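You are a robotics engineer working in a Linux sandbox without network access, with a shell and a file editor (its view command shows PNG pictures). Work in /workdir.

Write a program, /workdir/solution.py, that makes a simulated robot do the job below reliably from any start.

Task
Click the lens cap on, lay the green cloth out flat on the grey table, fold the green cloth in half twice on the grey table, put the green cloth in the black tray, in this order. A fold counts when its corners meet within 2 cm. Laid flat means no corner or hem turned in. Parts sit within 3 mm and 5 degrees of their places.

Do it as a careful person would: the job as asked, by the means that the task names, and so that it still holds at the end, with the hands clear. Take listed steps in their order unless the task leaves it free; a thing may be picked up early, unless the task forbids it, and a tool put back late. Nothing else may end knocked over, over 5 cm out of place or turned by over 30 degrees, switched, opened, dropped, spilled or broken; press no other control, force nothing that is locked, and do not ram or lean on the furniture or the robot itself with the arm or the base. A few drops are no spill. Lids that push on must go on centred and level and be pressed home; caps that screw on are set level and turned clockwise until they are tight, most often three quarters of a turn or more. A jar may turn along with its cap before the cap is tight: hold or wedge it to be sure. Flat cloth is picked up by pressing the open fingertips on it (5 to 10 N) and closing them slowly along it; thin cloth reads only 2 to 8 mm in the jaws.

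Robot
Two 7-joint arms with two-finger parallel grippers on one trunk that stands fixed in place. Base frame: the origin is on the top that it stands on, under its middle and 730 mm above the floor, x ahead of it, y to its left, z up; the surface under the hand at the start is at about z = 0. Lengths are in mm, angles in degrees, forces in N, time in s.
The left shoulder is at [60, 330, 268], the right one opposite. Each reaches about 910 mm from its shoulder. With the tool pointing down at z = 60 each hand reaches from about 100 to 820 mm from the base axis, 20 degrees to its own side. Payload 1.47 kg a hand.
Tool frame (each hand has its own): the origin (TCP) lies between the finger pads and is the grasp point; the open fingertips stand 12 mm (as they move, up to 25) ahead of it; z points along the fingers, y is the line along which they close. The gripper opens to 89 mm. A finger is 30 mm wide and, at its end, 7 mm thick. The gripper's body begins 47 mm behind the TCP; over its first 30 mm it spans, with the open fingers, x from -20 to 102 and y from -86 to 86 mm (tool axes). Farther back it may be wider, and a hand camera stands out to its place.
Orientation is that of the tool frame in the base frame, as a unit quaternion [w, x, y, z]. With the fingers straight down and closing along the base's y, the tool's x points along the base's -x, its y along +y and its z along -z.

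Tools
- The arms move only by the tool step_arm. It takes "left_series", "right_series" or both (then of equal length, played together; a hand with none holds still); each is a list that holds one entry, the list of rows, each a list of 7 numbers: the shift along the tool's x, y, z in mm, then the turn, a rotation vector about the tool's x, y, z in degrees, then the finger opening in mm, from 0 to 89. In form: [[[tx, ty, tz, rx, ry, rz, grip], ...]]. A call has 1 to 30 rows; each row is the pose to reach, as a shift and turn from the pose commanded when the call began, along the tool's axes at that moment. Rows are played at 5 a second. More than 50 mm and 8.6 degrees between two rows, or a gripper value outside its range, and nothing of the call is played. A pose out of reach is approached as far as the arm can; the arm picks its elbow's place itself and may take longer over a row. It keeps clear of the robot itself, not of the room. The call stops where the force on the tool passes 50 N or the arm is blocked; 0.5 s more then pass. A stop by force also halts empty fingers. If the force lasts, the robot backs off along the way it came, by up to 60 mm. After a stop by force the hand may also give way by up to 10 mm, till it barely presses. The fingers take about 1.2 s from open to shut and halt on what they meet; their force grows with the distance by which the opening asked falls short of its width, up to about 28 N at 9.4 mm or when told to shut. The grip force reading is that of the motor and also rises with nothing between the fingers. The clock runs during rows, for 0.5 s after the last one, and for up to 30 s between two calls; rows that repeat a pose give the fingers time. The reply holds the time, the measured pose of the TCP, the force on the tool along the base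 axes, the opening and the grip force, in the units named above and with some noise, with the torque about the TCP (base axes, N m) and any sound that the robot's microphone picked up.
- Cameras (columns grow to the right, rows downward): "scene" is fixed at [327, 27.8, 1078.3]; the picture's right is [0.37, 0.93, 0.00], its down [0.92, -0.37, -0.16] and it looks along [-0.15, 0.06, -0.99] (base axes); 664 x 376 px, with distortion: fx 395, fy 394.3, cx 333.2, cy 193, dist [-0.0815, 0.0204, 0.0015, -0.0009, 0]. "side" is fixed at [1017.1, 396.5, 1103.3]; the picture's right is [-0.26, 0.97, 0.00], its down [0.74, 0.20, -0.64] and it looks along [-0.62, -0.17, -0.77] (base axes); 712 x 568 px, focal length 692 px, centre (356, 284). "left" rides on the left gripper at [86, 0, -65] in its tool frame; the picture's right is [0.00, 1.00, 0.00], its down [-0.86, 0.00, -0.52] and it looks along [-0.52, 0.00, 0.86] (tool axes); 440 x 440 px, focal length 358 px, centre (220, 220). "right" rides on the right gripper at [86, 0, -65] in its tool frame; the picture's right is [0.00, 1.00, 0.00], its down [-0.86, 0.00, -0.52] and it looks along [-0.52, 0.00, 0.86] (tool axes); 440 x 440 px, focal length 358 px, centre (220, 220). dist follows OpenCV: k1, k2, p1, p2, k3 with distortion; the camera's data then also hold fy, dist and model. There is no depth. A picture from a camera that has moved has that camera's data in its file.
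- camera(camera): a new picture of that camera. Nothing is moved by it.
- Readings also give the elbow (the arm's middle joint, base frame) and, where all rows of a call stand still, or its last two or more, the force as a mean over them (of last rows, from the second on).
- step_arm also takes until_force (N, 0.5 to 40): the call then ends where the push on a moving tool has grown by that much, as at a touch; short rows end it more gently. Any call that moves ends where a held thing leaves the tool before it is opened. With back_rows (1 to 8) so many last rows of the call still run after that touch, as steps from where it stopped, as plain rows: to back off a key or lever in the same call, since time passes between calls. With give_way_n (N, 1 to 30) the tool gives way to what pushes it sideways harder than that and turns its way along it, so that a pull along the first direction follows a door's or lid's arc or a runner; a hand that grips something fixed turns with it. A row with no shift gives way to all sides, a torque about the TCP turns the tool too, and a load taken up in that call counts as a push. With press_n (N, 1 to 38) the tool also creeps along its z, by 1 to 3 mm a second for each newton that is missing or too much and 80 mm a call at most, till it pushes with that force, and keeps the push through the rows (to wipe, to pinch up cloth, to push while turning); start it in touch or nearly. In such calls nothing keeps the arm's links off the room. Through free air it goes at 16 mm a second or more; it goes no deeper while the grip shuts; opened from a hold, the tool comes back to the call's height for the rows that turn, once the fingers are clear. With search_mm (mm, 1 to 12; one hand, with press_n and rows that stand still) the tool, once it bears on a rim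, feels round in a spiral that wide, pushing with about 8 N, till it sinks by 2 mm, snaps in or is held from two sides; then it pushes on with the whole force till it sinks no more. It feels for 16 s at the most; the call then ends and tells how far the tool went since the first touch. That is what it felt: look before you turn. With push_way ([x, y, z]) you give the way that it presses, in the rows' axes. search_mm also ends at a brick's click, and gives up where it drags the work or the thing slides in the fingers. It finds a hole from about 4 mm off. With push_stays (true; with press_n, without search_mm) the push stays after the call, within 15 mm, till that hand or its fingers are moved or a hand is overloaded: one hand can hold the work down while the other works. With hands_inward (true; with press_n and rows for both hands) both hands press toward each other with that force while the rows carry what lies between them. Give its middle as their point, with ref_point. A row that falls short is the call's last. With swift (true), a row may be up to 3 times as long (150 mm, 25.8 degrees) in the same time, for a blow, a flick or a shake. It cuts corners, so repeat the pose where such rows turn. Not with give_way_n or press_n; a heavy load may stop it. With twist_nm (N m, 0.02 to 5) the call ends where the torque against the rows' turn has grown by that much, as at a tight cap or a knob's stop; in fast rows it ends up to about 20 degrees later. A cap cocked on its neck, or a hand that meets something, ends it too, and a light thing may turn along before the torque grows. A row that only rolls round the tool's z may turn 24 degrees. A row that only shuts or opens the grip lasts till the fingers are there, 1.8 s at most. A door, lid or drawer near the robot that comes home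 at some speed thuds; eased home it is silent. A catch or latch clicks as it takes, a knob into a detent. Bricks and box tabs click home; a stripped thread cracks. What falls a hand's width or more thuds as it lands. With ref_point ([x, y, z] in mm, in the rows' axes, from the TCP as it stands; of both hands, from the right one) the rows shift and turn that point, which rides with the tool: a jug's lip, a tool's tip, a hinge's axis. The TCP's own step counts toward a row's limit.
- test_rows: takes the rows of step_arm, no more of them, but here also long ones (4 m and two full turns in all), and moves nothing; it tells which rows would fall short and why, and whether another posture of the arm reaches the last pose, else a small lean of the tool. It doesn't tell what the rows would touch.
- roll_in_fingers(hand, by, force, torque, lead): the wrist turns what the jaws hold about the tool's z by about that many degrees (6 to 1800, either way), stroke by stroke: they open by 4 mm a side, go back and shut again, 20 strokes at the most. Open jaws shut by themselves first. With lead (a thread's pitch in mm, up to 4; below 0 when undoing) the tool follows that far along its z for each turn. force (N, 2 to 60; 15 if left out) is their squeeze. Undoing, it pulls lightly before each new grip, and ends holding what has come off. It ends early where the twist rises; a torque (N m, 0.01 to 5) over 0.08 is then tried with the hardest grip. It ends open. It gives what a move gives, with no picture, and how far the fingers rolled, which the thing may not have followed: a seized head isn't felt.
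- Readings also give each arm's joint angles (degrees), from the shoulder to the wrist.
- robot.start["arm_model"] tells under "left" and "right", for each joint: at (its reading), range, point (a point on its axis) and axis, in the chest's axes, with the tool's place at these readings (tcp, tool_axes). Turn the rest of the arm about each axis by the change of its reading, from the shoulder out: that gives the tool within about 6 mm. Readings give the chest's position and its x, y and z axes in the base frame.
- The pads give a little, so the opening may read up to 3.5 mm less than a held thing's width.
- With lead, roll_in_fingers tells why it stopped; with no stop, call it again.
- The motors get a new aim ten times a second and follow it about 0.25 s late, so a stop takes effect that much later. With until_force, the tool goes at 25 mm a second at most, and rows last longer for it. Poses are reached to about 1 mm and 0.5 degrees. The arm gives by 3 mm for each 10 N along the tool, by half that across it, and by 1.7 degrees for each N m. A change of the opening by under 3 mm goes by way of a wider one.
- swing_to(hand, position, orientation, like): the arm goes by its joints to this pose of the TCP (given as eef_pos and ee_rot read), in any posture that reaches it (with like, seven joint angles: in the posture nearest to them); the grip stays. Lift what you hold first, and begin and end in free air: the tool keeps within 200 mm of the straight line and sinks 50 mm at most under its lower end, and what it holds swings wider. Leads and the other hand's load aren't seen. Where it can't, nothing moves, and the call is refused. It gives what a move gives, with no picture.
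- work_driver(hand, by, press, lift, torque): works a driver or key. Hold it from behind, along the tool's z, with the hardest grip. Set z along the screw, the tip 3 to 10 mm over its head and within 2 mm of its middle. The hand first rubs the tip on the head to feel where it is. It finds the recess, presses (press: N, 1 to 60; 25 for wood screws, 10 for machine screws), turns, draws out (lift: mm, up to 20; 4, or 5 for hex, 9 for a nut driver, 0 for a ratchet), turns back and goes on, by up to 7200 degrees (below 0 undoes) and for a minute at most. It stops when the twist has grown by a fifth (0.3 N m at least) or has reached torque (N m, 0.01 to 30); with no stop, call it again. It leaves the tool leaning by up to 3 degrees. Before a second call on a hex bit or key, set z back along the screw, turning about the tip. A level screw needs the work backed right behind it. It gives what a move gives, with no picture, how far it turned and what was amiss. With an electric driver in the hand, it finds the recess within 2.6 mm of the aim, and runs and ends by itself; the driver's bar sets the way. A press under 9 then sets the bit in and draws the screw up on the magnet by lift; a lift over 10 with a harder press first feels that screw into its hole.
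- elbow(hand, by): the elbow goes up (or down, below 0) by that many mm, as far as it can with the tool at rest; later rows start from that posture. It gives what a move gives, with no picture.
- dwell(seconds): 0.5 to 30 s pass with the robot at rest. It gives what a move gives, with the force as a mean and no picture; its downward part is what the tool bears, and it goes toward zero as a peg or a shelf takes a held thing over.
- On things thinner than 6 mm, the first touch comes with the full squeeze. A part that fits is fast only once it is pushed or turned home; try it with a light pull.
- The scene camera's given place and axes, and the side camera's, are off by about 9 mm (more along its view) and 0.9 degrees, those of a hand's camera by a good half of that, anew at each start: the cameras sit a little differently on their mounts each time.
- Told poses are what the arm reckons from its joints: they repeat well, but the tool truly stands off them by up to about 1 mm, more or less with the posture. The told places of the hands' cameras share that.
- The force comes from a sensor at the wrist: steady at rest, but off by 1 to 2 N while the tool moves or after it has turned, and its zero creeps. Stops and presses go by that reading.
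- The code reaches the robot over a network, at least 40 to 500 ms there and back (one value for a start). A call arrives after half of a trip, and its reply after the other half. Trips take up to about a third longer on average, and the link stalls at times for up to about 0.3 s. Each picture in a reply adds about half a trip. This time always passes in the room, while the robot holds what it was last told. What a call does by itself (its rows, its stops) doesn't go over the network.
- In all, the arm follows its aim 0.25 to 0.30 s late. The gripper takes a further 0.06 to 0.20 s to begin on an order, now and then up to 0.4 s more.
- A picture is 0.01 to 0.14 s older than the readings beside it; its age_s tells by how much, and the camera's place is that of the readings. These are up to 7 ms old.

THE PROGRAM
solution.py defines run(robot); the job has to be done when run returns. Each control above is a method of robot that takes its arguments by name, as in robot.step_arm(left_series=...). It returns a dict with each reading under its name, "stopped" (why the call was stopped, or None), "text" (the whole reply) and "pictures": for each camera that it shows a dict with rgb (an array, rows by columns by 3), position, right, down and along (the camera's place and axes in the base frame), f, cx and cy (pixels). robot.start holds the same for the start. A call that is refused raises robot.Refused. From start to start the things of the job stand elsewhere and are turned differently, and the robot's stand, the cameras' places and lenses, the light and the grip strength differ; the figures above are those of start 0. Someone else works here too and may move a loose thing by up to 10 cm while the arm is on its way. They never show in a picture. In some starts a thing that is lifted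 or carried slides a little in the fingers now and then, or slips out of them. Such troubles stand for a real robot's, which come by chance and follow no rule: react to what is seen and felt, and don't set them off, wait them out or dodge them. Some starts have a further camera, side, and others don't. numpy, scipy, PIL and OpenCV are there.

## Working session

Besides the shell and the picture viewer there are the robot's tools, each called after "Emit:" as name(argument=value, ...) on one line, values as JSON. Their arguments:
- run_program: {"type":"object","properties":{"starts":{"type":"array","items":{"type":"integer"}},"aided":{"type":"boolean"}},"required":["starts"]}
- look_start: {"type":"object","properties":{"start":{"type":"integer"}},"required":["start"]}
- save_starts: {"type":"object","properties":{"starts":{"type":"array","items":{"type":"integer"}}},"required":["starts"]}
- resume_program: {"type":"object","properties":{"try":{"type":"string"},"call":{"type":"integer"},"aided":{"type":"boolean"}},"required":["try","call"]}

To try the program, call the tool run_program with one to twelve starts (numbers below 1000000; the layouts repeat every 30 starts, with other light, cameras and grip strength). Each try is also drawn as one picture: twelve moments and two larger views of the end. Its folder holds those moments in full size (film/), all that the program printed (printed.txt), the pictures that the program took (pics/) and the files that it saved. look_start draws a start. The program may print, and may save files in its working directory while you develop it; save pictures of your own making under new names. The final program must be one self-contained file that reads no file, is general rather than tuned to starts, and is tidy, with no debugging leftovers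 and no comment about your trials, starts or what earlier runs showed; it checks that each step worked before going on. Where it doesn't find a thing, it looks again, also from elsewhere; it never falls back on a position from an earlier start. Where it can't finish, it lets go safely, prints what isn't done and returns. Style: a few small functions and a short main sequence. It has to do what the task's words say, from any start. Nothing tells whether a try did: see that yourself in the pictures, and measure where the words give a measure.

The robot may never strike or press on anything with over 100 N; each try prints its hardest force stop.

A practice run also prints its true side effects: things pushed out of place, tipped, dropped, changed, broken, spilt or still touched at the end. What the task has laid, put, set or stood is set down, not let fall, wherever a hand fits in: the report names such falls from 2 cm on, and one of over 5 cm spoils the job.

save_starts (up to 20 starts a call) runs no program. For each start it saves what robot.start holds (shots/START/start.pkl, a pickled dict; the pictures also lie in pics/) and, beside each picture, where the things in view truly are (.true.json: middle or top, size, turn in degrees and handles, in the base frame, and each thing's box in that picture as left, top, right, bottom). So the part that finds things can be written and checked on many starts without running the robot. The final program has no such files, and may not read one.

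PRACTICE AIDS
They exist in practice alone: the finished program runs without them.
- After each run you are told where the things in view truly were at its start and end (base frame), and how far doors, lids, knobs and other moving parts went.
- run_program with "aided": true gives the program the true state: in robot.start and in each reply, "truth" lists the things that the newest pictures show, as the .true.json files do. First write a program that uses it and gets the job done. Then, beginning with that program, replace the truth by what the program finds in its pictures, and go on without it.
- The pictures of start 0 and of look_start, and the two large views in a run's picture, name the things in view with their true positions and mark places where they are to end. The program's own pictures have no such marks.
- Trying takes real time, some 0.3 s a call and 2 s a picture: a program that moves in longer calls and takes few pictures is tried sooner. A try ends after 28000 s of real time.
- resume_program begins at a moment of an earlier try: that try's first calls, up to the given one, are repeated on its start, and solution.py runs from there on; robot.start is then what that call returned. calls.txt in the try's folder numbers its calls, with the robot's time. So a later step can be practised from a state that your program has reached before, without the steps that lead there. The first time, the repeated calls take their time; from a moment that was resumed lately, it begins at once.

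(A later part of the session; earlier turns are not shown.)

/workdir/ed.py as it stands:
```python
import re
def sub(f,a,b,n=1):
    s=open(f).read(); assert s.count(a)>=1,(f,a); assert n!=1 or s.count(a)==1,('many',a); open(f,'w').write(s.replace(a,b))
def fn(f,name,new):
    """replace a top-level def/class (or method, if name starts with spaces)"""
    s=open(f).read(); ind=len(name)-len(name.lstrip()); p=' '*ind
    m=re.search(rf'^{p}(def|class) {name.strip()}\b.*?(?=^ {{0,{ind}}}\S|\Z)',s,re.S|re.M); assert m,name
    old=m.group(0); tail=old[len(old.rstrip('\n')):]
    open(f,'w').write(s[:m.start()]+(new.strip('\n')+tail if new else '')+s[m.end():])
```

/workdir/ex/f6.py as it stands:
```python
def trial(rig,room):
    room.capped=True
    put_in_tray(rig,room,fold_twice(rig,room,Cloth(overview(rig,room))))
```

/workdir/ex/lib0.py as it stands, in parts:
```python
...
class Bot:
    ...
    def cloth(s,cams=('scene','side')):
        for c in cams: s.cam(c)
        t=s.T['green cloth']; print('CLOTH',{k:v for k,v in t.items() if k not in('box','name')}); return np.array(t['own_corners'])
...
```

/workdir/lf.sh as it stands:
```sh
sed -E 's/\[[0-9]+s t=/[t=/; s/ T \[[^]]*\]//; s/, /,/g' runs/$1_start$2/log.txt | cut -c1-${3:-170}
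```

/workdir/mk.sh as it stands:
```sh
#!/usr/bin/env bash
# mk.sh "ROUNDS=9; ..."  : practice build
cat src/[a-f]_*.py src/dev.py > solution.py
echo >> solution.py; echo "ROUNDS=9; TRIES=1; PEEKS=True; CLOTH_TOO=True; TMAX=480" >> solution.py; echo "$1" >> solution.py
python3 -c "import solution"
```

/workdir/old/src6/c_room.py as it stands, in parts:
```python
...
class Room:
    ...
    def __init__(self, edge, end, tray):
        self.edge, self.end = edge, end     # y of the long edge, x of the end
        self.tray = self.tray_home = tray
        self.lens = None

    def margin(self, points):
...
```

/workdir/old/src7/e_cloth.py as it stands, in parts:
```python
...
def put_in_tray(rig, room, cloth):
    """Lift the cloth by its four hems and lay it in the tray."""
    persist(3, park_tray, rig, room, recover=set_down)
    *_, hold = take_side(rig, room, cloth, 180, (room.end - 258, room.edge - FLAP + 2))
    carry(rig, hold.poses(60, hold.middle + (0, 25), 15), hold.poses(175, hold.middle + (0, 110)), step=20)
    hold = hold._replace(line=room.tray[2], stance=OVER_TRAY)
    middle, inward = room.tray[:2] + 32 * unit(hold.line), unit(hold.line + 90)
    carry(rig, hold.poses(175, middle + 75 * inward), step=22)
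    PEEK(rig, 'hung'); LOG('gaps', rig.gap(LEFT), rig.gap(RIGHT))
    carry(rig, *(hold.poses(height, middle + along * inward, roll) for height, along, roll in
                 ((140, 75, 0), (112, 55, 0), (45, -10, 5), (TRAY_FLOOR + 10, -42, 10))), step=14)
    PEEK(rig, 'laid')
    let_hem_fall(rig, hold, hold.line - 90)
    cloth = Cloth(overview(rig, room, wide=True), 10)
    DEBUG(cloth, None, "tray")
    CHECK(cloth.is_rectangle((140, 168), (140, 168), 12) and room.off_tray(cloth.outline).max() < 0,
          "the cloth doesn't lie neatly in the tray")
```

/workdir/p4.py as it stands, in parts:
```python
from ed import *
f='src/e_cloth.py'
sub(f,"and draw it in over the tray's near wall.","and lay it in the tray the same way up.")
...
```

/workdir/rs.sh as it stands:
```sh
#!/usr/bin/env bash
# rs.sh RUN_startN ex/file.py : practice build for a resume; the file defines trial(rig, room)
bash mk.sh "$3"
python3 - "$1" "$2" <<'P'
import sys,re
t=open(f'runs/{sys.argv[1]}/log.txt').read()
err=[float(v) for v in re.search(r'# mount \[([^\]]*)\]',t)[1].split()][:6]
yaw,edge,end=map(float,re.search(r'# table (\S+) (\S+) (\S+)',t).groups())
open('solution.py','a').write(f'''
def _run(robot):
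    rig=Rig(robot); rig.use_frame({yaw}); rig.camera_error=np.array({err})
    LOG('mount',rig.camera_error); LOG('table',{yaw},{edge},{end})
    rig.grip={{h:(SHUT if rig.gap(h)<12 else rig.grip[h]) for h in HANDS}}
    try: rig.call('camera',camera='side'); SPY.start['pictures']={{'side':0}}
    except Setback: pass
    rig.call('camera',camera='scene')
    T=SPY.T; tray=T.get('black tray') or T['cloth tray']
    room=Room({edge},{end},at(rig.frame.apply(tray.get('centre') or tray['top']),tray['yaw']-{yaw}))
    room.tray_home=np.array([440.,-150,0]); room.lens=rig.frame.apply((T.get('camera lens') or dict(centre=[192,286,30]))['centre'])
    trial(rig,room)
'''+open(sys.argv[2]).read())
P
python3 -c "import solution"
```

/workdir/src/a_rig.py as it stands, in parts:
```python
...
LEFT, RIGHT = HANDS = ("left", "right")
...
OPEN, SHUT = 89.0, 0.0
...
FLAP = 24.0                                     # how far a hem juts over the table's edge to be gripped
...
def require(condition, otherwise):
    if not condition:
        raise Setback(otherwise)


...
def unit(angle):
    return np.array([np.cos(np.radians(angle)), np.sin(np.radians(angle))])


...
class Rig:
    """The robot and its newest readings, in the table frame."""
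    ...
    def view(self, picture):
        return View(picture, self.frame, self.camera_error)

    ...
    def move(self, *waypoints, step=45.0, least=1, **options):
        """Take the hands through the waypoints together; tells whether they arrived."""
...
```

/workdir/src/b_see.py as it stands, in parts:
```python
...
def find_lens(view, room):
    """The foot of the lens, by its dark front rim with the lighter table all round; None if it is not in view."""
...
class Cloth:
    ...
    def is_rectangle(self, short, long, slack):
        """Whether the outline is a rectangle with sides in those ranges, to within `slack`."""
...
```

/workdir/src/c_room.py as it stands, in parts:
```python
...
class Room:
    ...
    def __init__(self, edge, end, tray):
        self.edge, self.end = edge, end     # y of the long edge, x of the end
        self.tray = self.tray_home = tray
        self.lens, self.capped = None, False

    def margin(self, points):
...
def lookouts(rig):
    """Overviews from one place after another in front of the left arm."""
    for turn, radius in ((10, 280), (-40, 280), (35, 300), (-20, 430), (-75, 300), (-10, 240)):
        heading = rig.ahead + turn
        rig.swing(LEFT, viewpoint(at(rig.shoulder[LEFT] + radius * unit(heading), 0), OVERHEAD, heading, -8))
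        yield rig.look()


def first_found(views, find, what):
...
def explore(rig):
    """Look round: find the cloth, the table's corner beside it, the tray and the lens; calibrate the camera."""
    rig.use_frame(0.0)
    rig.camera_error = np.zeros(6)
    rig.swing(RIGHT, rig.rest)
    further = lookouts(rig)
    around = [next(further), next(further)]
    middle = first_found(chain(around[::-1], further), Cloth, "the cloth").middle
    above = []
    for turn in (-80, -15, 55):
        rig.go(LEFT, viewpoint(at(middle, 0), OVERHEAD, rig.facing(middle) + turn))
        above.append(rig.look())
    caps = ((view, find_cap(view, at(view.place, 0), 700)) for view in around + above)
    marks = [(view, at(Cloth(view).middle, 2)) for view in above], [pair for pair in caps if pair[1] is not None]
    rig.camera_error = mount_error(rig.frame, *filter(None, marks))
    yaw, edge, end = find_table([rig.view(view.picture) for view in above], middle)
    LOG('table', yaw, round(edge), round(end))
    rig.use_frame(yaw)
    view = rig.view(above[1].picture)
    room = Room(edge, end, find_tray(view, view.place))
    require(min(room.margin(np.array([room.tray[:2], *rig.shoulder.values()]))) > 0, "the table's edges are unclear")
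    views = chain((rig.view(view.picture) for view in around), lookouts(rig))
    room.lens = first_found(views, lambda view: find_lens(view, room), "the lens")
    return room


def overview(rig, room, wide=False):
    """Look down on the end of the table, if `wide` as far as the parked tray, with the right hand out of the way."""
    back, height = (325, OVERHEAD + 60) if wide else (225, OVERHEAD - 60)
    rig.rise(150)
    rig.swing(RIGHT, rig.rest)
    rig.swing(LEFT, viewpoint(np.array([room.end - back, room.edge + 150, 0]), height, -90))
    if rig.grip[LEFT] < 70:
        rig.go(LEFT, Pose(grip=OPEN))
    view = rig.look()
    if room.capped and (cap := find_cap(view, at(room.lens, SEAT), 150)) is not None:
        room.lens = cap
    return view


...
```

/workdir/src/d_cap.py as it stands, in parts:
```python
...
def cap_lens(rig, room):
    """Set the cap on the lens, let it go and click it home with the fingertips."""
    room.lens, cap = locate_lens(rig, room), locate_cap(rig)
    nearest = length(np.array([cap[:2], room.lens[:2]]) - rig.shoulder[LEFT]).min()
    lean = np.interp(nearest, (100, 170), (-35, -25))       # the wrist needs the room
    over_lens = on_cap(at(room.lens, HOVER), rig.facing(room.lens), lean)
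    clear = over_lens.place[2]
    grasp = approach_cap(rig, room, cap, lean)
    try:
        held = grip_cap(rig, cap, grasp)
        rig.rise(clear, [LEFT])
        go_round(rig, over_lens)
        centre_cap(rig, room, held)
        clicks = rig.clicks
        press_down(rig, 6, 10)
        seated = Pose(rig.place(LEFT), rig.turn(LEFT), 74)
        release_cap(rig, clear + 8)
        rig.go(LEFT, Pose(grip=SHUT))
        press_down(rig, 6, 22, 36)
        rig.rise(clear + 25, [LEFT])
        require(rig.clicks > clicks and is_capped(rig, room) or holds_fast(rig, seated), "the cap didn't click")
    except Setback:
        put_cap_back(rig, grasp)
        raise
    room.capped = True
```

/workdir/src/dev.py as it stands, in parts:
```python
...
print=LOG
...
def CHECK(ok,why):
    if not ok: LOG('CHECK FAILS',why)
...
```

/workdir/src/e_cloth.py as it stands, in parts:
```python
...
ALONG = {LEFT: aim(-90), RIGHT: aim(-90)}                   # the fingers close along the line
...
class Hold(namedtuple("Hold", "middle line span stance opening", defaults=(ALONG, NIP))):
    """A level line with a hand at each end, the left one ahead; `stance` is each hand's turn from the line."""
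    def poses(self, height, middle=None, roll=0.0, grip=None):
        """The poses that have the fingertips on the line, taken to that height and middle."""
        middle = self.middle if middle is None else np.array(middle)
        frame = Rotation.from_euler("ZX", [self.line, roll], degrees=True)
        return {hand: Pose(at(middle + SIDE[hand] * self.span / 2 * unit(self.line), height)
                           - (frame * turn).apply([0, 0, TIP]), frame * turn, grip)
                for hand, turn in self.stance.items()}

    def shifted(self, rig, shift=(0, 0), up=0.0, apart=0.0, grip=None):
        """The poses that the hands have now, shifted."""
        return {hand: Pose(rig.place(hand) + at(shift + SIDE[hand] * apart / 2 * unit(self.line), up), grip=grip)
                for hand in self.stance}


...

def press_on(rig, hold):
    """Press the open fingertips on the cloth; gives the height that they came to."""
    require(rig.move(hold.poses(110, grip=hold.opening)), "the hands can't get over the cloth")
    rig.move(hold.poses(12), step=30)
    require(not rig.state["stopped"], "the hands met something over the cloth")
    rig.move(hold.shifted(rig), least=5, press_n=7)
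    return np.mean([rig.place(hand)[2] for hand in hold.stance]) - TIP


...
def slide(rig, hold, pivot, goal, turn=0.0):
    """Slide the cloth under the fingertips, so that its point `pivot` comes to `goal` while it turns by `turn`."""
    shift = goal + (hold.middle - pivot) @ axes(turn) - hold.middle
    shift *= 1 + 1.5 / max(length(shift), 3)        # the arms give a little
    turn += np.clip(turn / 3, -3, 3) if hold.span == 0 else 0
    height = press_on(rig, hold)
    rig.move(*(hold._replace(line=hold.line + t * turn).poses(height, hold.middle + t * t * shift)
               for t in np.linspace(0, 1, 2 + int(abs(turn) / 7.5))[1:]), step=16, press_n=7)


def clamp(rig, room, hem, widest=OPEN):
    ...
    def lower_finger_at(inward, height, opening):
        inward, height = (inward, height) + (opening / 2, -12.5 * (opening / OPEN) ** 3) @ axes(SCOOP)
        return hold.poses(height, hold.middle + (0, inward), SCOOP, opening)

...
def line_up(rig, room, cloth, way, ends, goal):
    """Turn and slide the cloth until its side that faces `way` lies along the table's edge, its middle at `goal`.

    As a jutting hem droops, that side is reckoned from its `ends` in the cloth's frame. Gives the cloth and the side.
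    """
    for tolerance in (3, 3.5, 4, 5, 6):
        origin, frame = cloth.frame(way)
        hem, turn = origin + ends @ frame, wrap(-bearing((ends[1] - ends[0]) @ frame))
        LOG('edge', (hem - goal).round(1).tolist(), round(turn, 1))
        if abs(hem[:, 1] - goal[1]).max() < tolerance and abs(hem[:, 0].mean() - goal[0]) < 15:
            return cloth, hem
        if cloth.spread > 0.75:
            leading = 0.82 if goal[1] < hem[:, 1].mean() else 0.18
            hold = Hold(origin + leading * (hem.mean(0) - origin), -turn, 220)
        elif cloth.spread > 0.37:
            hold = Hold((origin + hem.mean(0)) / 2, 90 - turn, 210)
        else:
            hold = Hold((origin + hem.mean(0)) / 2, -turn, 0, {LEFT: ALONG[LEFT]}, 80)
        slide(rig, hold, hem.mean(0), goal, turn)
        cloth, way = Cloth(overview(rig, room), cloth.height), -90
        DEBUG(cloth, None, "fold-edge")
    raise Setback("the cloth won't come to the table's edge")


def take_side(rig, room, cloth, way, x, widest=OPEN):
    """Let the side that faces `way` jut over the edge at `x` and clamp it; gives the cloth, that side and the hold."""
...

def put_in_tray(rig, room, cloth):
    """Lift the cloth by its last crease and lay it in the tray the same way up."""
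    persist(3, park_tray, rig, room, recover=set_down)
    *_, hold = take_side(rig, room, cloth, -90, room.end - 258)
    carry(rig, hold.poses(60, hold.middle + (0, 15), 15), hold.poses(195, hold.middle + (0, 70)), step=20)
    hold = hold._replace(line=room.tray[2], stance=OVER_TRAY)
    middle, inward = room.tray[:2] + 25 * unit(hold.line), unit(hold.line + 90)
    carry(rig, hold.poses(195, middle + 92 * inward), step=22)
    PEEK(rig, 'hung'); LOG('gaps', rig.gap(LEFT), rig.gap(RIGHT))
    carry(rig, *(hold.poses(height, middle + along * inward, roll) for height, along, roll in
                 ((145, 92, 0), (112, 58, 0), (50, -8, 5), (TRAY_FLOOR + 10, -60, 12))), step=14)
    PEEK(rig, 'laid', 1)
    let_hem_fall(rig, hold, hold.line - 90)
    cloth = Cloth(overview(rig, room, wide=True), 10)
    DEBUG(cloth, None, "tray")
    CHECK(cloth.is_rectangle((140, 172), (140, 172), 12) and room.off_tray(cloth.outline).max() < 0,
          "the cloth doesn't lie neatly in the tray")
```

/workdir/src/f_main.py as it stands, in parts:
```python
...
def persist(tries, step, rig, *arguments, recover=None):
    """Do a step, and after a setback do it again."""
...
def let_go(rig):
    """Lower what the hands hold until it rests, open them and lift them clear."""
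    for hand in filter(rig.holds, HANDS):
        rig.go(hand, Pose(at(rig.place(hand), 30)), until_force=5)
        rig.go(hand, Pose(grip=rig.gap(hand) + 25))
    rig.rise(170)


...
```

View /workdir/v/a.png

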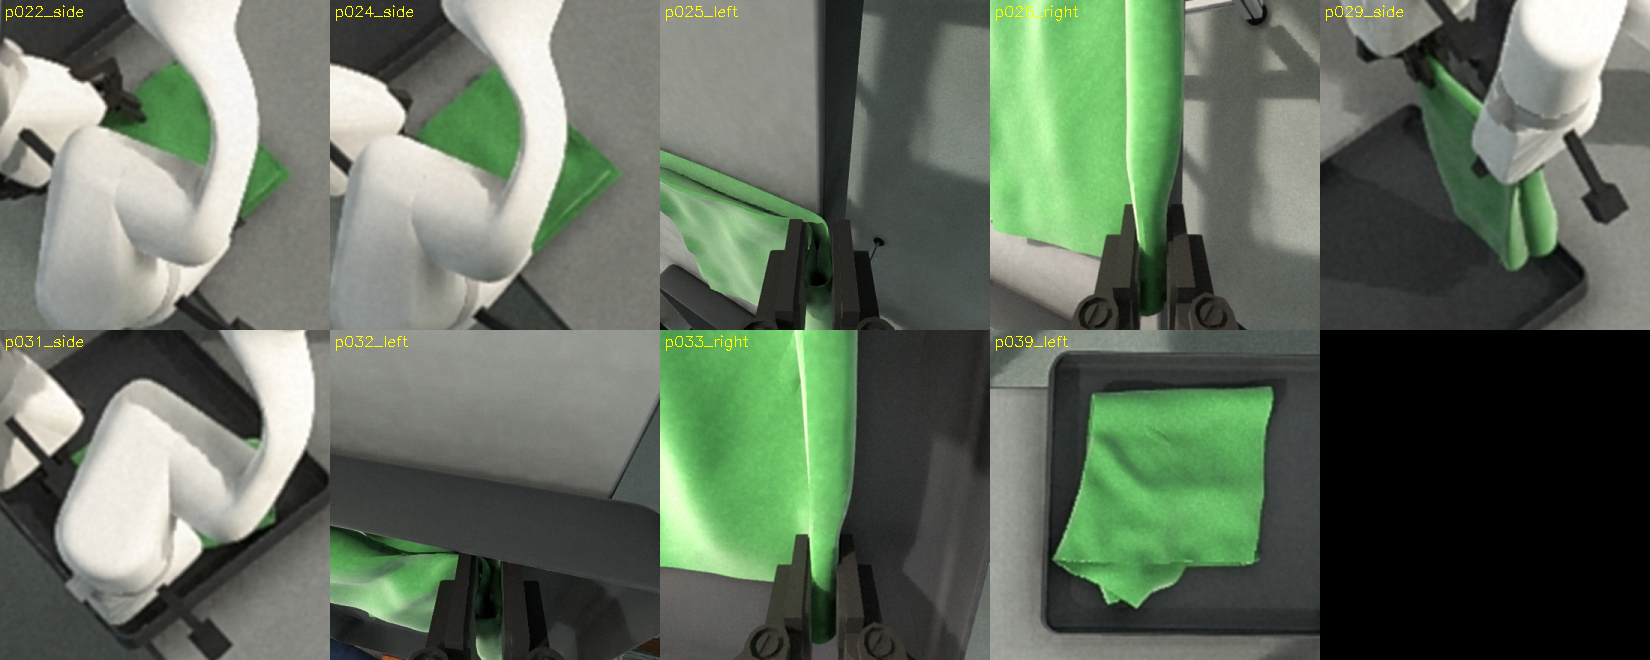

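```bash
cd /workdir; for d in runs/031_start{42,47,49,51,52} runs/034_start{55,59,60,63,72,82}; do echo $d; awk '/fold2/{f=1} f&&/press_n/{print} f&&/CLOTH/{print} f&&/^# edge/{print} f&&/PEEK/{exit}' $d/log.txt | sed -E 's/\[[0-9]+s t=[0-9.]+\]//; s/ q \[.*//; s/, /,/g' | cut -c1-150; done
```

```text
runs/031_start42
CLOTH 206 t=408 fold2 sp 0.25 | ([[305,-37,6],[313,-33,4],[298,-33,1],[298,-41,7]],0.26,24.0) [8,9,9,10,15,17]
# edge [[-88.3,317.6],[-78.5,160.7]] 86.4
211  left [367.3,-96.3,23.5] F [-0.1,0.1,0.0] T [-0.02,-0.02,0.0] gap 79.5 0.2
212  left [370.4,-293.4,19.5] F [0.5,1.8,7.3] T [0.07,-0.04,-0.03] gap 80.8 2.6
CLOTH 216 t=426 fold-edge sp 0.25 | ([[308,-350,-1],[304,-341,-1],[303,-349,-17],[312,-356,-3]],0.26,24.0) [7,10,17,17,18,18]
# edge [[-81.6,-1.8],[75.6,-5.6]] 1.4
219  left [368.4,-293.2,22.3] F [-0.0,-0.1,-0.1] T [-0.01,0.01,-0.01] gap 79.5 0.1
220  left [370.5,-289.7,20.3] F [-0.4,-1.1,2.1] T [-0.0,-0.01,-0.01] gap 80.0 0.9
CLOTH 223 t=437 fold-edge sp 0.25 | ([[310,-349,0],[305,-339,1],[305,-352,-8],[315,-354,-1]],0.26,24.0) [7,10,11,12,16,18]
# edge [[-80.3,0.4],[76.9,-1.7]] 0.8
runs/031_start47
CLOTH 164 t=294 fold2 sp 0.25 | ([[303,-21,5],[311,-20,7],[310,-14,2],[303,-18,1]],0.26,21.0) [5,8,8,8,10,10]
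# edge [[-79.9,336.1],[-88.6,178.0]] 93.1
169  left [365.4,-86.3,25.0] F [-0.4,-0.3,0.9] T [0.02,-0.06,-0.01] gap 79.5 0.1
170  left [370.2,-292.5,19.0] F [-0.1,1.5,5.7] T [0.03,-0.03,0.02] gap 80.9 1.9
CLOTH 173 t=310 fold-edge sp 0.24 | ([[301,-350,-2],[294,-338,5],[288,-337,1],[291,-344,-2]],0.26,22.0) [7,8,10,12,16,19]
# edge [[-96.3,13.0],[59.0,-17.8]] 11.2
176  left [365.0,-290.3,21.3] F [-0.3,0.1,0.1] T [-0.02,-0.05,0.01] gap 79.9 0.2
177  left [371.9,-290.2,19.2] F [-1.1,-0.2,6.3] T [-0.07,0.03,-0.07] gap 80.9 2.3
CLOTH 180 t=320 fold-edge sp 0.24 | ([[324,-361,-12],[315,-353,-4],[308,-352,-7],[313,-351,-19]],0.26,22.0) [8,13,14,15,16,19]
# edge [[-74.2,-4.8],[83.9,4.2]] -3.2
183  left [371.3,-290.8,21.4] F [-0.1,-0.1,0.0] T [0.02,-0.04,0.0] gap 79.9 0.1
184  left [369.8,-289.5,20.2] F [-0.0,-0.6,1.4] T [-0.06,0.05,0.01] gap 79.9 1.3
CLOTH 187 t=330 fold-edge sp 0.25 | ([[315,-356,-8],[308,-347,-1],[301,-346,-3],[306,-350,-10]],0.26,22.0) [7,9,10,11,13,18]
# edge [[-80.9,2.6],[77.4,-1.2]] 1.4
runs/031_start49
CLOTH 166 t=320 fold2 sp 0.26 | ([[298,-31,7],[302,-30,6],[305,-22,2],[301,-28,1]],0.27,19.0) [4,5,7,7,9,12]
# edge [[-86.1,326.1],[-80.4,168.7]] 87.9
171  left [367.1,-90.8,23.3] F [0.7,-0.7,0.5] T [0.12,0.11,-0.01] gap 79.6 0.0
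172  left [371.7,-288.9,18.7] F [-1.0,1.1,6.0] T [0.16,-0.18,0.0] gap 80.8 2.3
CLOTH 176 t=338 fold-edge sp 0.25 | ([[305,-349,2],[305,-346,2],[296,-342,0],[303,-345,-4]],0.26,19.0) [3,6,7,9,10,12]
# edge [[-83.9,5.6],[73.2,-6.1]] 4.3
179  left [371.6,-286.9,21.5] F [-1.0,-0.4,-0.7] T [0.06,-0.14,0.0] gap 79.6 0.1
180  left [372.7,-287.7,19.1] F [-0.8,-0.5,5.6] T [0.09,-0.16,-0.08] gap 80.4 2.2
CLOTH 183 t=348 fold-edge sp 0.25 | ([[315,-356,-5],[313,-353,-5],[305,-351,-5],[312,-350,-14]],0.26,19.0) [4,8,10,11,11,11]
# edge [[-73.8,-4.1],[83.6,4.1]] -3.0
186  left [373.3,-287.3,20.5] F [-1.2,-0.5,-0.3] T [0.08,-0.18,0.01] gap 79.6 0.2
187  left [371.2,-287.0,19.5] F [-0.0,-0.6,2.4] T [-0.01,-0.02,0.05] gap 80.0 1.1
CLOTH 190 t=360 fold-edge sp 0.25 | ([[306,-351,1],[305,-348,1],[297,-344,0],[303,-348,-5]],0.26,19.0) [3,6,7,9,9,11]
# edge [[-83.3,3.5],[74.0,-5.1]] 3.1
193  left [370.2,-286.1,20.6] F [-0.8,-0.3,-0.2] T [0.03,-0.14,0.0] gap 79.6 0.0
194  left [373.5,-287.8,19.3] F [-1.5,0.1,2.8] T [-0.01,-0.13,-0.04] gap 80.0 0.6
CLOTH 197 t=372 fold-edge sp 0.25 | ([[314,-355,-6],[313,-352,-5],[305,-350,-5],[310,-350,-14]],0.26,19.0) [3,8,10,10,10,10]
# edge [[-75.2,-3.3],[82.3,0.6]] -1.4
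runs/031_start51
CLOTH 224 t=436 fold2 sp 0.26 | ([[294,-21,7],[290,-24,11],[298,-13,6],[305,-11,6]],0.27,18.0) [6,7,9,14,15,20]
# edge [[-94.7,340.8],[-102.0,182.6]] 92.6
229  left [355.1,-84.6,30.5] F [0.1,0.6,1.7] T [-0.11,0.02,0.01] gap 80.1 0.1
230  left [374.2,-289.2,19.7] F [0.1,1.9,5.7] T [0.03,-0.06,-0.01] gap 80.1 2.8
CLOTH 234 t=453 fold-edge sp 0.26 | ([[262,-263,7],[262,-288,4],[262,-249,1],[262,-255,27]],0.27,27.0) [15,22,25,27,39,40]
# edge [[-143.7,84.8],[-22.3,-16.8]] 39.9
237  left [336.7,-260.6,21.6] F [0.1,0.2,0.2] T [-0.02,0.05,0.01] gap 80.1 0.6
238  left [375.5,-289.1,19.5] F [-1.5,0.5,6.8] T [-0.03,0.07,-0.02] gap 81.2 2.8
CLOTH 242 t=467 fold-edge sp 0.27 | ([[322,-349,-4],[339,-363,-4],[310,-343,-6],[310,-342,6]],0.28,22.0) [12,14,17,22,35,37]
# edge [[-72.1,-5.0],[86.0,3.4]] -3.0
245  left [377.7,-288.6,21.3] F [-0.3,0.1,-0.1] T [-0.02,-0.04,0.01] gap 80.1 0.4
246  left [373.5,-286.5,20.2] F [0.5,-0.2,2.4] T [-0.04,0.04,0.04] gap 80.4 1.3
CLOTH 249 t=477 fold-edge sp 0.27 | ([[312,-343,-2],[327,-359,0],[301,-336,-4],[301,-332,7]],0.27,21.0) [12,13,18,22,35,38]
# edge [[-82.8,2.5],[75.4,-5.4]] 2.8
252  left [373.9,-287.2,21.1] F [-0.1,0.3,0.4] T [-0.06,0.0,0.01] gap 80.1 0.0
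253  left [375.2,-286.2,20.2] F [-0.5,-0.4,3.0] T [-0.05,0.05,-0.02] gap 80.4 1.7
CLOTH 256 t=490 fold-edge sp 0.27 | ([[318,-346,-3],[335,-361,-1],[306,-340,-6],[306,-337,6]],0.27,22.0) [12,14,17,23,36,38]
# edge [[-76.1,-2.1],[82.1,3.3]] -2.0
runs/031_start52
CLOTH 151 t=275 fold2 sp 0.26 | ([[301,-30,2],[302,-35,5],[305,-29,1],[311,-30,3]],0.26,18.0) [4,6,6,8,10,10]
# edge [[-81.6,320.9],[-71.4,167.0]] 86.2
156  left [371.0,-91.0,22.6] F [0.4,0.2,0.0] T [-0.04,0.08,0.01] gap 79.6 0.0
157  left [372.2,-288.6,18.5] F [0.4,1.8,6.6] T [0.04,-0.0,-0.02] gap 81.3 2.6
CLOTH 161 t=292 fold-edge sp 0.25 | ([[307,-352,-3],[312,-353,0],[305,-348,-4],[307,-342,0]],0.26,18.0) [5,6,7,9,10,12]
# edge [[-74.8,2.5],[79.4,-1.6]] 1.5
runs/034_start55
CLOTH 219 t=381 fold2 sp 0.26 | ([[317,-31,2],[313,-34,1],[307,-34,7],[308,-33,5]],0.27,19.0) [2,5,6,8,10,12]
# edge [[-89.7,311.9],[-82.2,155.1]] 87.3
224  left [374.7,-97.7,22.7] F [-0.7,-0.3,0.3] T [0.05,-0.08,-0.01] gap 80.9 0.0
225  left [383.6,-283.3,-3.3] F [-0.4,1.7,7.1] T [-0.01,0.0,0.0] gap 86.1 3.3
CLOTH 229 t=398 fold-edge sp 0.22 | ([[299,-315,2],[299,-319,1],[297,-327,5],[296,-322,3]],0.24,36.0) [4,5,5,8,9,13]
# edge [[-98.4,-9.9],[58.3,-18.7]] 3.2
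232  left [365.4,-294.2,21.6] F [0.1,-0.1,0.2] T [0.0,0.0,0.0] gap 79.5 0.6
233  left [382.5,-284.2,18.4] F [-2.3,-1.5,11.6] T [-0.23,0.21,0.01] gap 82.1 4.6
CLOTH 237 t=408 fold-edge sp 0.23 | ([[315,-307,2],[316,-312,1],[314,-320,5],[313,-315,3]],0.23,35.0) [5,5,5,8,9,13]
# edge [[-81.2,-2.3],[75.7,-4.4]] 0.8
240  left [380.2,-282.9,21.8] F [0.1,-0.1,0.0] T [0.04,0.01,0.0] gap 79.5 0.3
241  left [382.5,-281.4,19.3] F [-0.9,-0.8,5.0] T [-0.05,0.12,0.01] gap 80.3 1.8
CLOTH 244 t=418 fold-edge sp 0.23 | ([[317,-305,2],[317,-310,1],[316,-317,5],[315,-315,3]],0.24,35.0) [3,5,6,8,10,12]
# edge [[-79.5,-0.2],[77.5,-3.0]] 1.0
runs/034_start59
CLOTH 221 t=414 fold2 sp 0.26 | ([[342,-37,12],[350,-36,1],[349,-37,2],[349,-34,8]],0.26,16.0) [2,7,7,9,12,14]
# edge [[-55.2,310.6],[-47.7,155.2]] 87.2
226  left [409.6,-99.9,22.7] F [-0.1,-0.3,0.0] T [0.04,-0.02,0.0] gap 80.8 0.1
227  left [383.7,-285.4,-3.0] F [-1.1,0.6,6.4] T [-0.01,-0.03,-0.02] gap 85.1 1.6
CLOTH 230 t=430 fold-edge sp 0.22 | ([[309,-359,-20],[305,-340,-22],[306,-342,-21],[301,-352,-17]],0.24,16.0) [2,11,12,14,17,20]
# edge [[-92.3,-20.8],[63.2,-19.8]] -0.4
233  left [368.6,-302.7,21.5] F [-0.2,-0.1,-0.1] T [0.01,-0.04,-0.01] gap 80.4 0.1
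234  left [383.5,-285.7,18.3] F [-1.6,-1.6,13.0] T [-0.1,0.23,0.03] gap 80.0 6.2
CLOTH 238 t=442 fold-edge sp 0.25 | ([[320,-352,7],[316,-339,-4],[317,-341,-3],[312,-343,6]],0.26,16.0) [2,10,11,12,15,17]
# edge [[-83.1,-3.9],[72.4,-7.3]] 1.3
241  left [378.5,-287.0,21.6] F [-0.1,-0.1,0.2] T [0.01,-0.03,0.0] gap 79.6 0.1
242  left [382.9,-282.8,19.1] F [-1.3,-0.9,4.4] T [-0.02,0.01,-0.02] gap 80.4 1.7
CLOTH 245 t=452 fold-edge sp 0.26 | ([[325,-348,11],[321,-337,-1],[321,-338,0],[317,-340,8]],0.27,16.0) [1,9,10,12,15,17]
# edge [[-77.5,-1.3],[78.0,-1.4]] 0.0
runs/034_start60
CLOTH 181 t=388 fold2 sp 0.26 | ([[345,-17,1],[349,-16,2],[342,-18,6],[339,-22,6]],0.27,16.0) [4,5,6,8,9,12]
# edge [[-57.8,329.3],[-66.0,173.8]] 93.0
186  left [401.6,-88.0,21.3] F [0.3,-0.1,0.1] T [0.01,0.07,0.01] gap 80.0 0.0
187  left [385.9,-284.2,-3.6] F [0.1,2.1,7.1] T [-0.07,0.06,0.0] gap 85.6 2.9
CLOTH 191 t=409 fold-edge sp 0.24 | ([[302,-346,-7],[301,-344,-2],[303,-353,-1],[313,-357,-5]],0.25,17.0) [5,9,9,11,16,18]
# edge [[-96.6,-10.2],[59.0,-18.3]] 3.0
194  left [368.7,-297.4,21.1] F [0.4,0.3,0.2] T [-0.03,0.1,0.01] gap 80.0 0.1
195  left [385.2,-286.2,18.3] F [-1.7,-1.7,12.2] T [-0.23,0.36,-0.01] gap 82.0 4.6
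CLOTH 199 t=424 fold-edge sp 0.25 | ([[322,-342,-2],[319,-339,1],[322,-346,4],[332,-351,4]],0.26,19.0) [5,7,8,11,15,18]
# edge [[-78.3,-2.8],[77.4,-0.7]] -0.8
runs/034_start63
CLOTH 219 t=393 fold2 sp 0.26 | ([[310,-30,10],[315,-33,2],[313,-34,1],[310,-37,12]],0.27,17.0) [2,7,10,10,12,12]
# edge [[-86.9,316.0],[-84.2,158.2]] 89.0
224  left [375.7,-95.1,22.8] F [-0.3,-0.3,0.1] T [0.06,-0.03,0.0] gap 80.3 0.1
225  left [382.8,-284.8,-3.0] F [-0.4,1.4,7.4] T [0.04,-0.04,0.0] gap 87.1 3.2
CLOTH 229 t=410 fold-edge sp 0.23 | ([[305,-333,11],[309,-329,2],[309,-332,1],[328,-342,10]],0.24,32.0) [3,11,11,23,24,25]
# edge [[-93.2,-10.5],[64.5,-13.9]] 1.2
232  left [369.4,-292.7,22.2] F [-0.0,-0.3,0.0] T [0.03,0.01,0.0] gap 80.3 0.5
233  left [383.5,-285.5,18.4] F [-2.1,-1.2,11.8] T [-0.16,0.25,-0.07] gap 82.8 4.7
CLOTH 237 t=422 fold-edge sp 0.24 | ([[315,-336,11],[317,-332,3],[319,-334,1],[339,-342,11]],0.25,28.0) [3,9,11,24,25,25]
# edge [[-84.8,3.7],[72.8,-5.5]] 3.3
240  left [380.9,-281.2,22.1] F [-0.1,-0.3,0.3] T [0.04,0.01,0.01] gap 79.7 0.1
241  left [383.7,-283.9,19.4] F [-0.5,0.5,6.9] T [-0.01,0.21,-0.04] gap 80.9 2.7
CLOTH 244 t=432 fold-edge sp 0.25 | ([[320,-343,11],[323,-339,3],[325,-342,0],[344,-347,10]],0.25,31.0) [5,9,12,22,24,24]
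# edge [[-81.5,0.3],[76.2,-4.8]] 1.8
runs/034_start72
CLOTH 227 t=402 fold2 sp 0.25 | ([[320,-21,6],[313,-32,7],[319,-26,1],[316,-30,10]],0.26,23.0) [5,7,10,10,11,13]
# edge [[-83.3,324.3],[-89.9,168.4]] 92.4
232  left [378.8,-92.7,22.3] F [-0.2,-0.8,0.4] T [0.12,-0.08,-0.03] gap 79.6 0.1
233  left [387.6,-286.9,-3.2] F [0.4,1.6,7.4] T [-0.01,-0.02,-0.02] gap 85.5 3.1
CLOTH 237 t=419 fold-edge sp 0.23 | ([[308,-355,-14],[318,-354,-21],[313,-345,-20],[319,-359,-17]],0.24,21.0) [6,10,12,12,13,16]
# edge [[-88.6,-21.4],[67.4,-20.3]] -0.4
240  left [376.1,-304.6,21.3] F [0.1,0.1,0.2] T [0.01,0.01,0.01] gap 79.6 0.0
241  left [387.6,-287.9,17.4] F [-0.9,-2.9,10.5] T [-0.07,0.18,0.01] gap 81.1 3.9
CLOTH 246 t=432 fold-edge sp 0.25 | ([[315,-346,5],[325,-351,2],[318,-342,-3],[325,-349,6]],0.25,21.0) [4,9,10,12,12,13]
# edge [[-82.0,-6.1],[74.1,-6.7]] 0.2
249  left [382.8,-289.7,22.6] F [-0.4,-0.4,0.4] T [0.06,-0.06,0.01] gap 79.6 0.0
250  left [387.6,-284.2,18.6] F [-0.6,-1.1,3.2] T [-0.02,-0.02,0.0] gap 80.1 1.2
CLOTH 253 t=443 fold-edge sp 0.25 | ([[317,-342,5],[328,-348,5],[320,-340,0],[329,-346,8]],0.25,21.0) [4,6,12,13,13,13]
# edge [[-79.5,-3.0],[76.5,-2.7]] -0.1
runs/034_start82
CLOTH 219 t=443 fold2 sp 0.25 | ([[325,-37,8],[327,-36,5],[326,-35,3],[326,-39,1]],0.26,19.0) [2,4,4,5,5,7]
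# edge [[-73.8,308.9],[-69.5,154.6]] 88.4
224  left [390.8,-100.6,21.2] F [0.2,-1.3,-0.2] T [0.21,0.03,0.01] gap 80.3 0.1
225  left [385.9,-286.8,-2.3] F [-0.1,2.3,7.7] T [-0.08,0.04,-0.02] gap 84.8 2.4
CLOTH 229 t=461 fold-edge sp 0.22 | ([[307,-351,-13],[308,-347,-14],[306,-347,-17],[312,-344,-20]],0.24,17.0) [4,4,6,7,8,11]
# edge [[-90.4,-15.3],[63.9,-17.1]] 0.7
232  left [372.8,-299.2,23.0] F [0.0,0.4,0.3] T [-0.06,0.01,0.0] gap 79.7 0.1
233  left [386.2,-286.6,18.1] F [-1.5,-1.1,11.5] T [-0.28,0.28,0.01] gap 81.6 5.6
CLOTH 237 t=474 fold-edge sp 0.24 | ([[318,-346,1],[317,-344,0],[317,-345,-2],[322,-344,-6]],0.25,18.0) [2,2,3,6,8,8]
# edge [[-78.0,-6.7],[76.3,-4.5]] -0.8
240  left [383.5,-288.8,21.8] F [0.0,0.4,0.3] T [-0.06,0.01,0.0] gap 80.0 0.1
241  left [385.6,-283.9,19.2] F [-0.6,-0.4,4.6] T [-0.1,0.04,0.01] gap 80.6 1.7
CLOTH 244 t=486 fold-edge sp 0.25 | ([[317,-342,4],[318,-339,3],[316,-340,1],[322,-340,-2]],0.26,18.0) [3,3,4,6,7,8]
# edge [[-78.7,-1.3],[75.6,-2.5]] 0.4
```

```bash
cd /workdir; cat > p5.py <<'P'
from ed import *
import re
f='src/e_cloth.py'
old=open('old/src7/e_cloth.py').read()
fn(f,'put_in_tray',old[old.index('def put_in_tray'):])
sub(f,"take_side(rig, room, cloth, 180, (room.end - 258, room.edge - FLAP + 2))","take_side(rig, room, cloth, 180, room.end - 258)")
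sub(f,"CHECK(cloth.is_rectangle((140, 168), (140, 168), 12) and room.off_tray","CHECK(cloth.is_rectangle((128, 172), (140, 172), 12) and room.off_tray")
sub(f,"    turn += np.clip(turn / 3, -3, 3) if hold.span == 0 else 0\n","")
sub(f,"    rig.move(hold.poses(12), step=30)","    rig.move(hold.poses(12 - drawn_back(hold.opening)), step=30)")
sub(f,"(opening / 2, -12.5 * (opening / OPEN) ** 3)","(opening / 2, -drawn_back(opening))")
sub(f,'''def press_on(rig, hold):''','''def drawn_back(opening):
    """How much less far the fingertips reach with that opening than shut."""
    return 12.5 * (opening / OPEN) ** 3


def press_on(rig, hold):''')
sub(f,'''    rig.move(hold.shifted(rig), least=5, press_n=7)
    return np.mean''','''    for rows in (5, 3, 3):
        rig.move(hold.shifted(rig), least=rows, press_n=7)
        if max(map(rig.load, hold.stance)) < -3.5:
            break
    return np.mean''')
sub(f,"hold = Hold((origin + hem.mean(0)) / 2, -turn, 0, {LEFT: ALONG[LEFT]}, 80)","hold = Hold((origin + hem.mean(0)) / 2 + 14 * unit(-135 - turn), 20 - turn, 0, {LEFT: ALONG[LEFT]}, 80)")
P
python3 p5.py; bash rs.sh 024_start4 ex/f6.py
```

```text
(no output)
```

Emit:
resume_program(try="024_start4", call=117, aided=true)

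```text
start 4: the program ran to its end; ended at 399 s after 105 calls; force stops 0; side effects: cloth tray was pushed out of place; picture: runs/038_start4/film.png
truly, at the start (base frame, mm): camera lens middle [246.0, 433.0, 30.0], turned 69.0 degrees; lens cap middle [188.0, 297.0, 8.0], turned 32.0 degrees; green cloth middle [453.0, 235.0, 29.0], its own corners [[377.0, 220.0, 5.0], [459.0, 240.0, 5.0], [584.0, 263.0, 1.0], [407.0, 258.0, 23.0]], 19% lying open; grey table top [-7.0, 35.0, 0.0], turned 45.0 degrees; cloth tray top [370.0, 137.0, 4.0], turned 52.0 degrees; black tray middle [370.0, 137.0, 15.0], turned 52.0 degrees
truly, at the end (base frame, mm): camera lens middle [247.0, 433.0, 30.0], turned 69.0 degrees; lens cap middle [247.0, 433.0, 60.0], turned 75.0 degrees; green cloth middle [265.0, -59.0, 10.0], its own corners [[262.0, -162.0, 16.0], [269.0, -161.0, 11.0], [262.0, -162.0, 11.0], [259.0, -164.0, 13.0]], 26% lying open; grey table top [-7.0, 35.0, 0.0], turned 45.0 degrees; cloth tray top [249.0, -78.0, 4.0], turned 44.0 degrees; black tray middle [249.0, -78.0, 15.0], turned 44.0 degrees
```

```bash
cd /workdir; bash lf.sh 038 4 130 | grep -E '^(#|CLOTH|PEEK)|>>|gap (79|80|81)'
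```

```text
# mount [ 1.02 -2.26  4.37 -0.21 -0.13  0.37]
# table 44.5 -322.0 657.0
# edge [[-172.4,10.1],[144.5,1.6]] 1.5
CLOTH 12 t=232 fold-edge sp 0.99 | ([[303,-37,1],[606,-40,14],[612,-348,-13],[299,-344,-7]],0.97,14.0) [303,307,309,313,433,439]
# edge [[-158.3,-1.3],[158.7,1.2]] -0.4
PEEK 15 under ([[303,-37,1],[606,-40,14],[612,-348,-13],[299,-344,-7]],0.97,14.0) max 439
PEEK 17 clamped ([[299,-40,1],[605,-41,15],[613,-340,19],[304,-341,25]],0.98,25.0) max 435
# gaps 2.0 2.0 F [-0. -0. -0.] [0. 0. 0.]
# fold [455.1 -32.8] -0.7 0.4 306 317 [ -3.1 265.1]
PEEK 21 down ([[299,-36,3],[605,-45,17],[611,-61,23],[304,-55,32]],0.51,32.0) max 314
# gaps 2.0 2.0
CLOTH 29 t=259 fold1 sp 0.51 | ([[299,-36,1],[606,-42,13],[614,-45,12],[301,-35,9]],0.51,13.0) [8,9,305,307,313,315]
# rect [155,155,311,319] 5 4
# edge [[-101.0,313.8],[-108.3,158.8]] 92.7
CLOTH 38 t=281 fold-edge sp 0.51 | ([[324,-346,-13],[312,-45,13],[315,-35,12],[322,-349,1]],0.5,13.0) [10,14,302,304,312,314]
# edge [[-77.2,0.9],[78.0,1.8]] -0.4
PEEK 41 under ([[324,-346,-13],[312,-45,13],[315,-35,12],[322,-349,1]],0.5,13.0) max 314
PEEK 43 clamped ([[330,-347,29],[313,-51,13],[316,-43,12],[328,-346,32]],0.49,32.0) max 305
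# gaps 2.5 9.5 F [-0.  0.  0.] [0. 0. 0.]
# Trying again: the hem is not flat in the fingers
CLOTH 51 t=303 fold-edge sp 0.49 | ([[324,-338,-26],[313,-51,13],[316,-43,12],[325,-356,-11]],0.5,13.0) [9,23,290,298,306,314]
# edge [[-75.7,-10.7],[79.5,-9.3]] -0.5
CLOTH 60 t=319 fold-edge sp 0.51 | ([[320,-345,-10],[314,-40,13],[317,-31,12],[320,-346,1]],0.51,13.0) [10,11,306,306,315,315]
# edge [[-79.7,1.7],[75.5,0.4]] 0.5
PEEK 63 under ([[320,-344,-10],[314,-40,13],[317,-31,12],[320,-346,1]],0.51,13.0) max 315
PEEK 65 clamped ([[323,-342,25],[312,-46,12],[315,-38,11],[323,-342,26]],0.49,26.0) max 304
# gaps 2.5 2.8 F [-1.  0. -1.] [ 0.  0. -0.]
# fold [391.3 -26.3] 1.4 -0.5 156 155 [ -8.6 276.7]
PEEK 69 down ([[317,-46,33],[312,-33,10],[317,-27,9],[318,-45,32]],0.25,33.0) max 31
# gaps 2.5 2.8
CLOTH 77 t=346 fold2 sp 0.26 | ([[315,-11,13],[312,-18,7],[317,-11,7],[317,-8,9]],0.26,18.0) [4,5,6,9,10,11]
# rect [156,156,159,159] 3 2
# tray [ 124.9 -230.2    0. ] 0.5
# edge [[-84.9,338.9],[-97.9,180.5]] 94.7
80 [t=351.1] left [374.5,-85.0,134.4] F [-0.1,-0.8,-0.2] gap 80.8 0.1 q [49,-30,-25,159,-15,50,-83] E [304,294,546] 
81 [t=352.6] left [377.2,-85.6,27.2] F [-0.1,-0.8,-0.2] gap 80.8 0.1 q [53,-7,-30,164,-10,22,-88] E [301,177,564] 
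82 [t=354.8] left [377.5,-87.3,18.4] F [-1.1,1.5,11.6] gap 81.2 5.3 q [54,-4,-31,164,-6,19,-91] E [298,161,563] {'press_n': 7}
83 [t=359.2] left [386.7,-280.5,18.4] F [-0.1,1.5,5.9] gap 80.8 2.3 q [56,25,-24,125,19,33,-7] E [263,21,512] {'press_n': 7}
84 [t=360.3] left [387.7,-282.9,59.1] F [-0.1,-0.6,0.8] gap 80.0 0.6 q [58,20,-26,125,15,37,-4] E [267,47,528] 
84  >> stopped in row 3 (left hand): the held thing left the tool; the commanded pose is now the measured one
85 [t=361.5] left [386.1,-280.0,145.8] F [0.1,-0.5,-0.9] gap 80.0 0.0 q [60,9,-29,122,6,50,2] E [277,96,550] 
86 [t=363.3] left [431.3,-116.2,451.0] F [-0.0,-0.4,-0.4] gap 80.0 0.0 q [37,-38,-15,117,-2,81,-22] E [269,330,531] {'hand': 'left
CLOTH 87 t=363 fold-edge sp 0.26 | ([[317,-349,7],[325,-351,1],[317,-347,1],[315,-347,4]],0.26,16.0) [4,4,6,9,10,11]
# edge [[-80.7,0.5],[78.2,1.3]] -0.3
PEEK 90 under ([[317,-346,8],[325,-350,2],[317,-345,2],[314,-345,5]],0.25,15.0) max 12
PEEK 92 clamped ([[318,-341,28],[326,-343,24],[320,-341,23],[317,-341,26]],0.24,29.0) max 9
# gaps 4.8 5.2 F [-0.  1.  1.] [0. 0. 1.]
PEEK 97 hung ([[75,-154,200],[82,-157,198],[76,-156,197],[73,-155,199]],0.06,200.0) max 9
# gaps 4.8 4.8
PEEK 99 laid ([[74,-277,39],[81,-280,35],[74,-279,35],[72,-277,37]],0.23,39.0) max 10
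CLOTH 105 t=398 tray sp 0.28 | ([[71,-300,16],[76,-304,11],[71,-300,11],[67,-299,13]],0.26,27.0) [5,5,5,6,8,10]
# rect [159,164,165,167] 4 3
```

```bash
cd /workdir; cat > p6.py <<'P'
from ed import *
f='src/c_room.py'
sub(f,"        self.lens, self.capped = None, False\n","        self.lens = None\n")
sub(f,'''    views = chain((rig.view(view.picture) for view in around), lookouts(rig))
    room.lens = first_found(views, lambda view: find_lens(view, room), "the lens")
''','')
sub(f,"if room.capped and (cap :=","if (cap :=")
sub('src/d_cap.py',"    room.capped = True\n","")
sub('src/e_cloth.py',"CHECK(","require(",0)
sub('src/e_cloth.py','''.max() < 0,
          "the cloth''','''.max() < 0,
            "the cloth''')
fn('src/f_main.py','run','''
def attempt(tries, step, rig, *arguments, undone, recover=None):
    """Persist in a step; if it fails for good, let go, tell what is left undone and give None."""
    try:
        return persist(tries, step, rig, *arguments, recover=recover) or True
    except Setback as setback:
        print(f"Gave up, as {setback}. Not done: {undone}.")
        let_go(rig)
        return None


def run(robot):
    rig = Rig(robot)
    cloth_work = "laying out, folding and putting away the cloth"
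    room = attempt(3, explore, rig, undone="capping the lens; " + cloth_work)
    if room and attempt(8, cap_lens, rig, room, undone="capping the lens; " + cloth_work):
        attempt(TRIES, fold_and_put_away, rig, room, recover=set_down, undone=cloth_work)
        attempt(3, return_tray, rig, room, recover=set_down, undone="sliding the tray back")
''')
P
python3 p6.py; sed -i '/room.capped/d' ex/*.py; bash mk.sh "ROUNDS=30; TMAX=950; TRIES=2; PEEKS=False"
```

```text
(no output)
```

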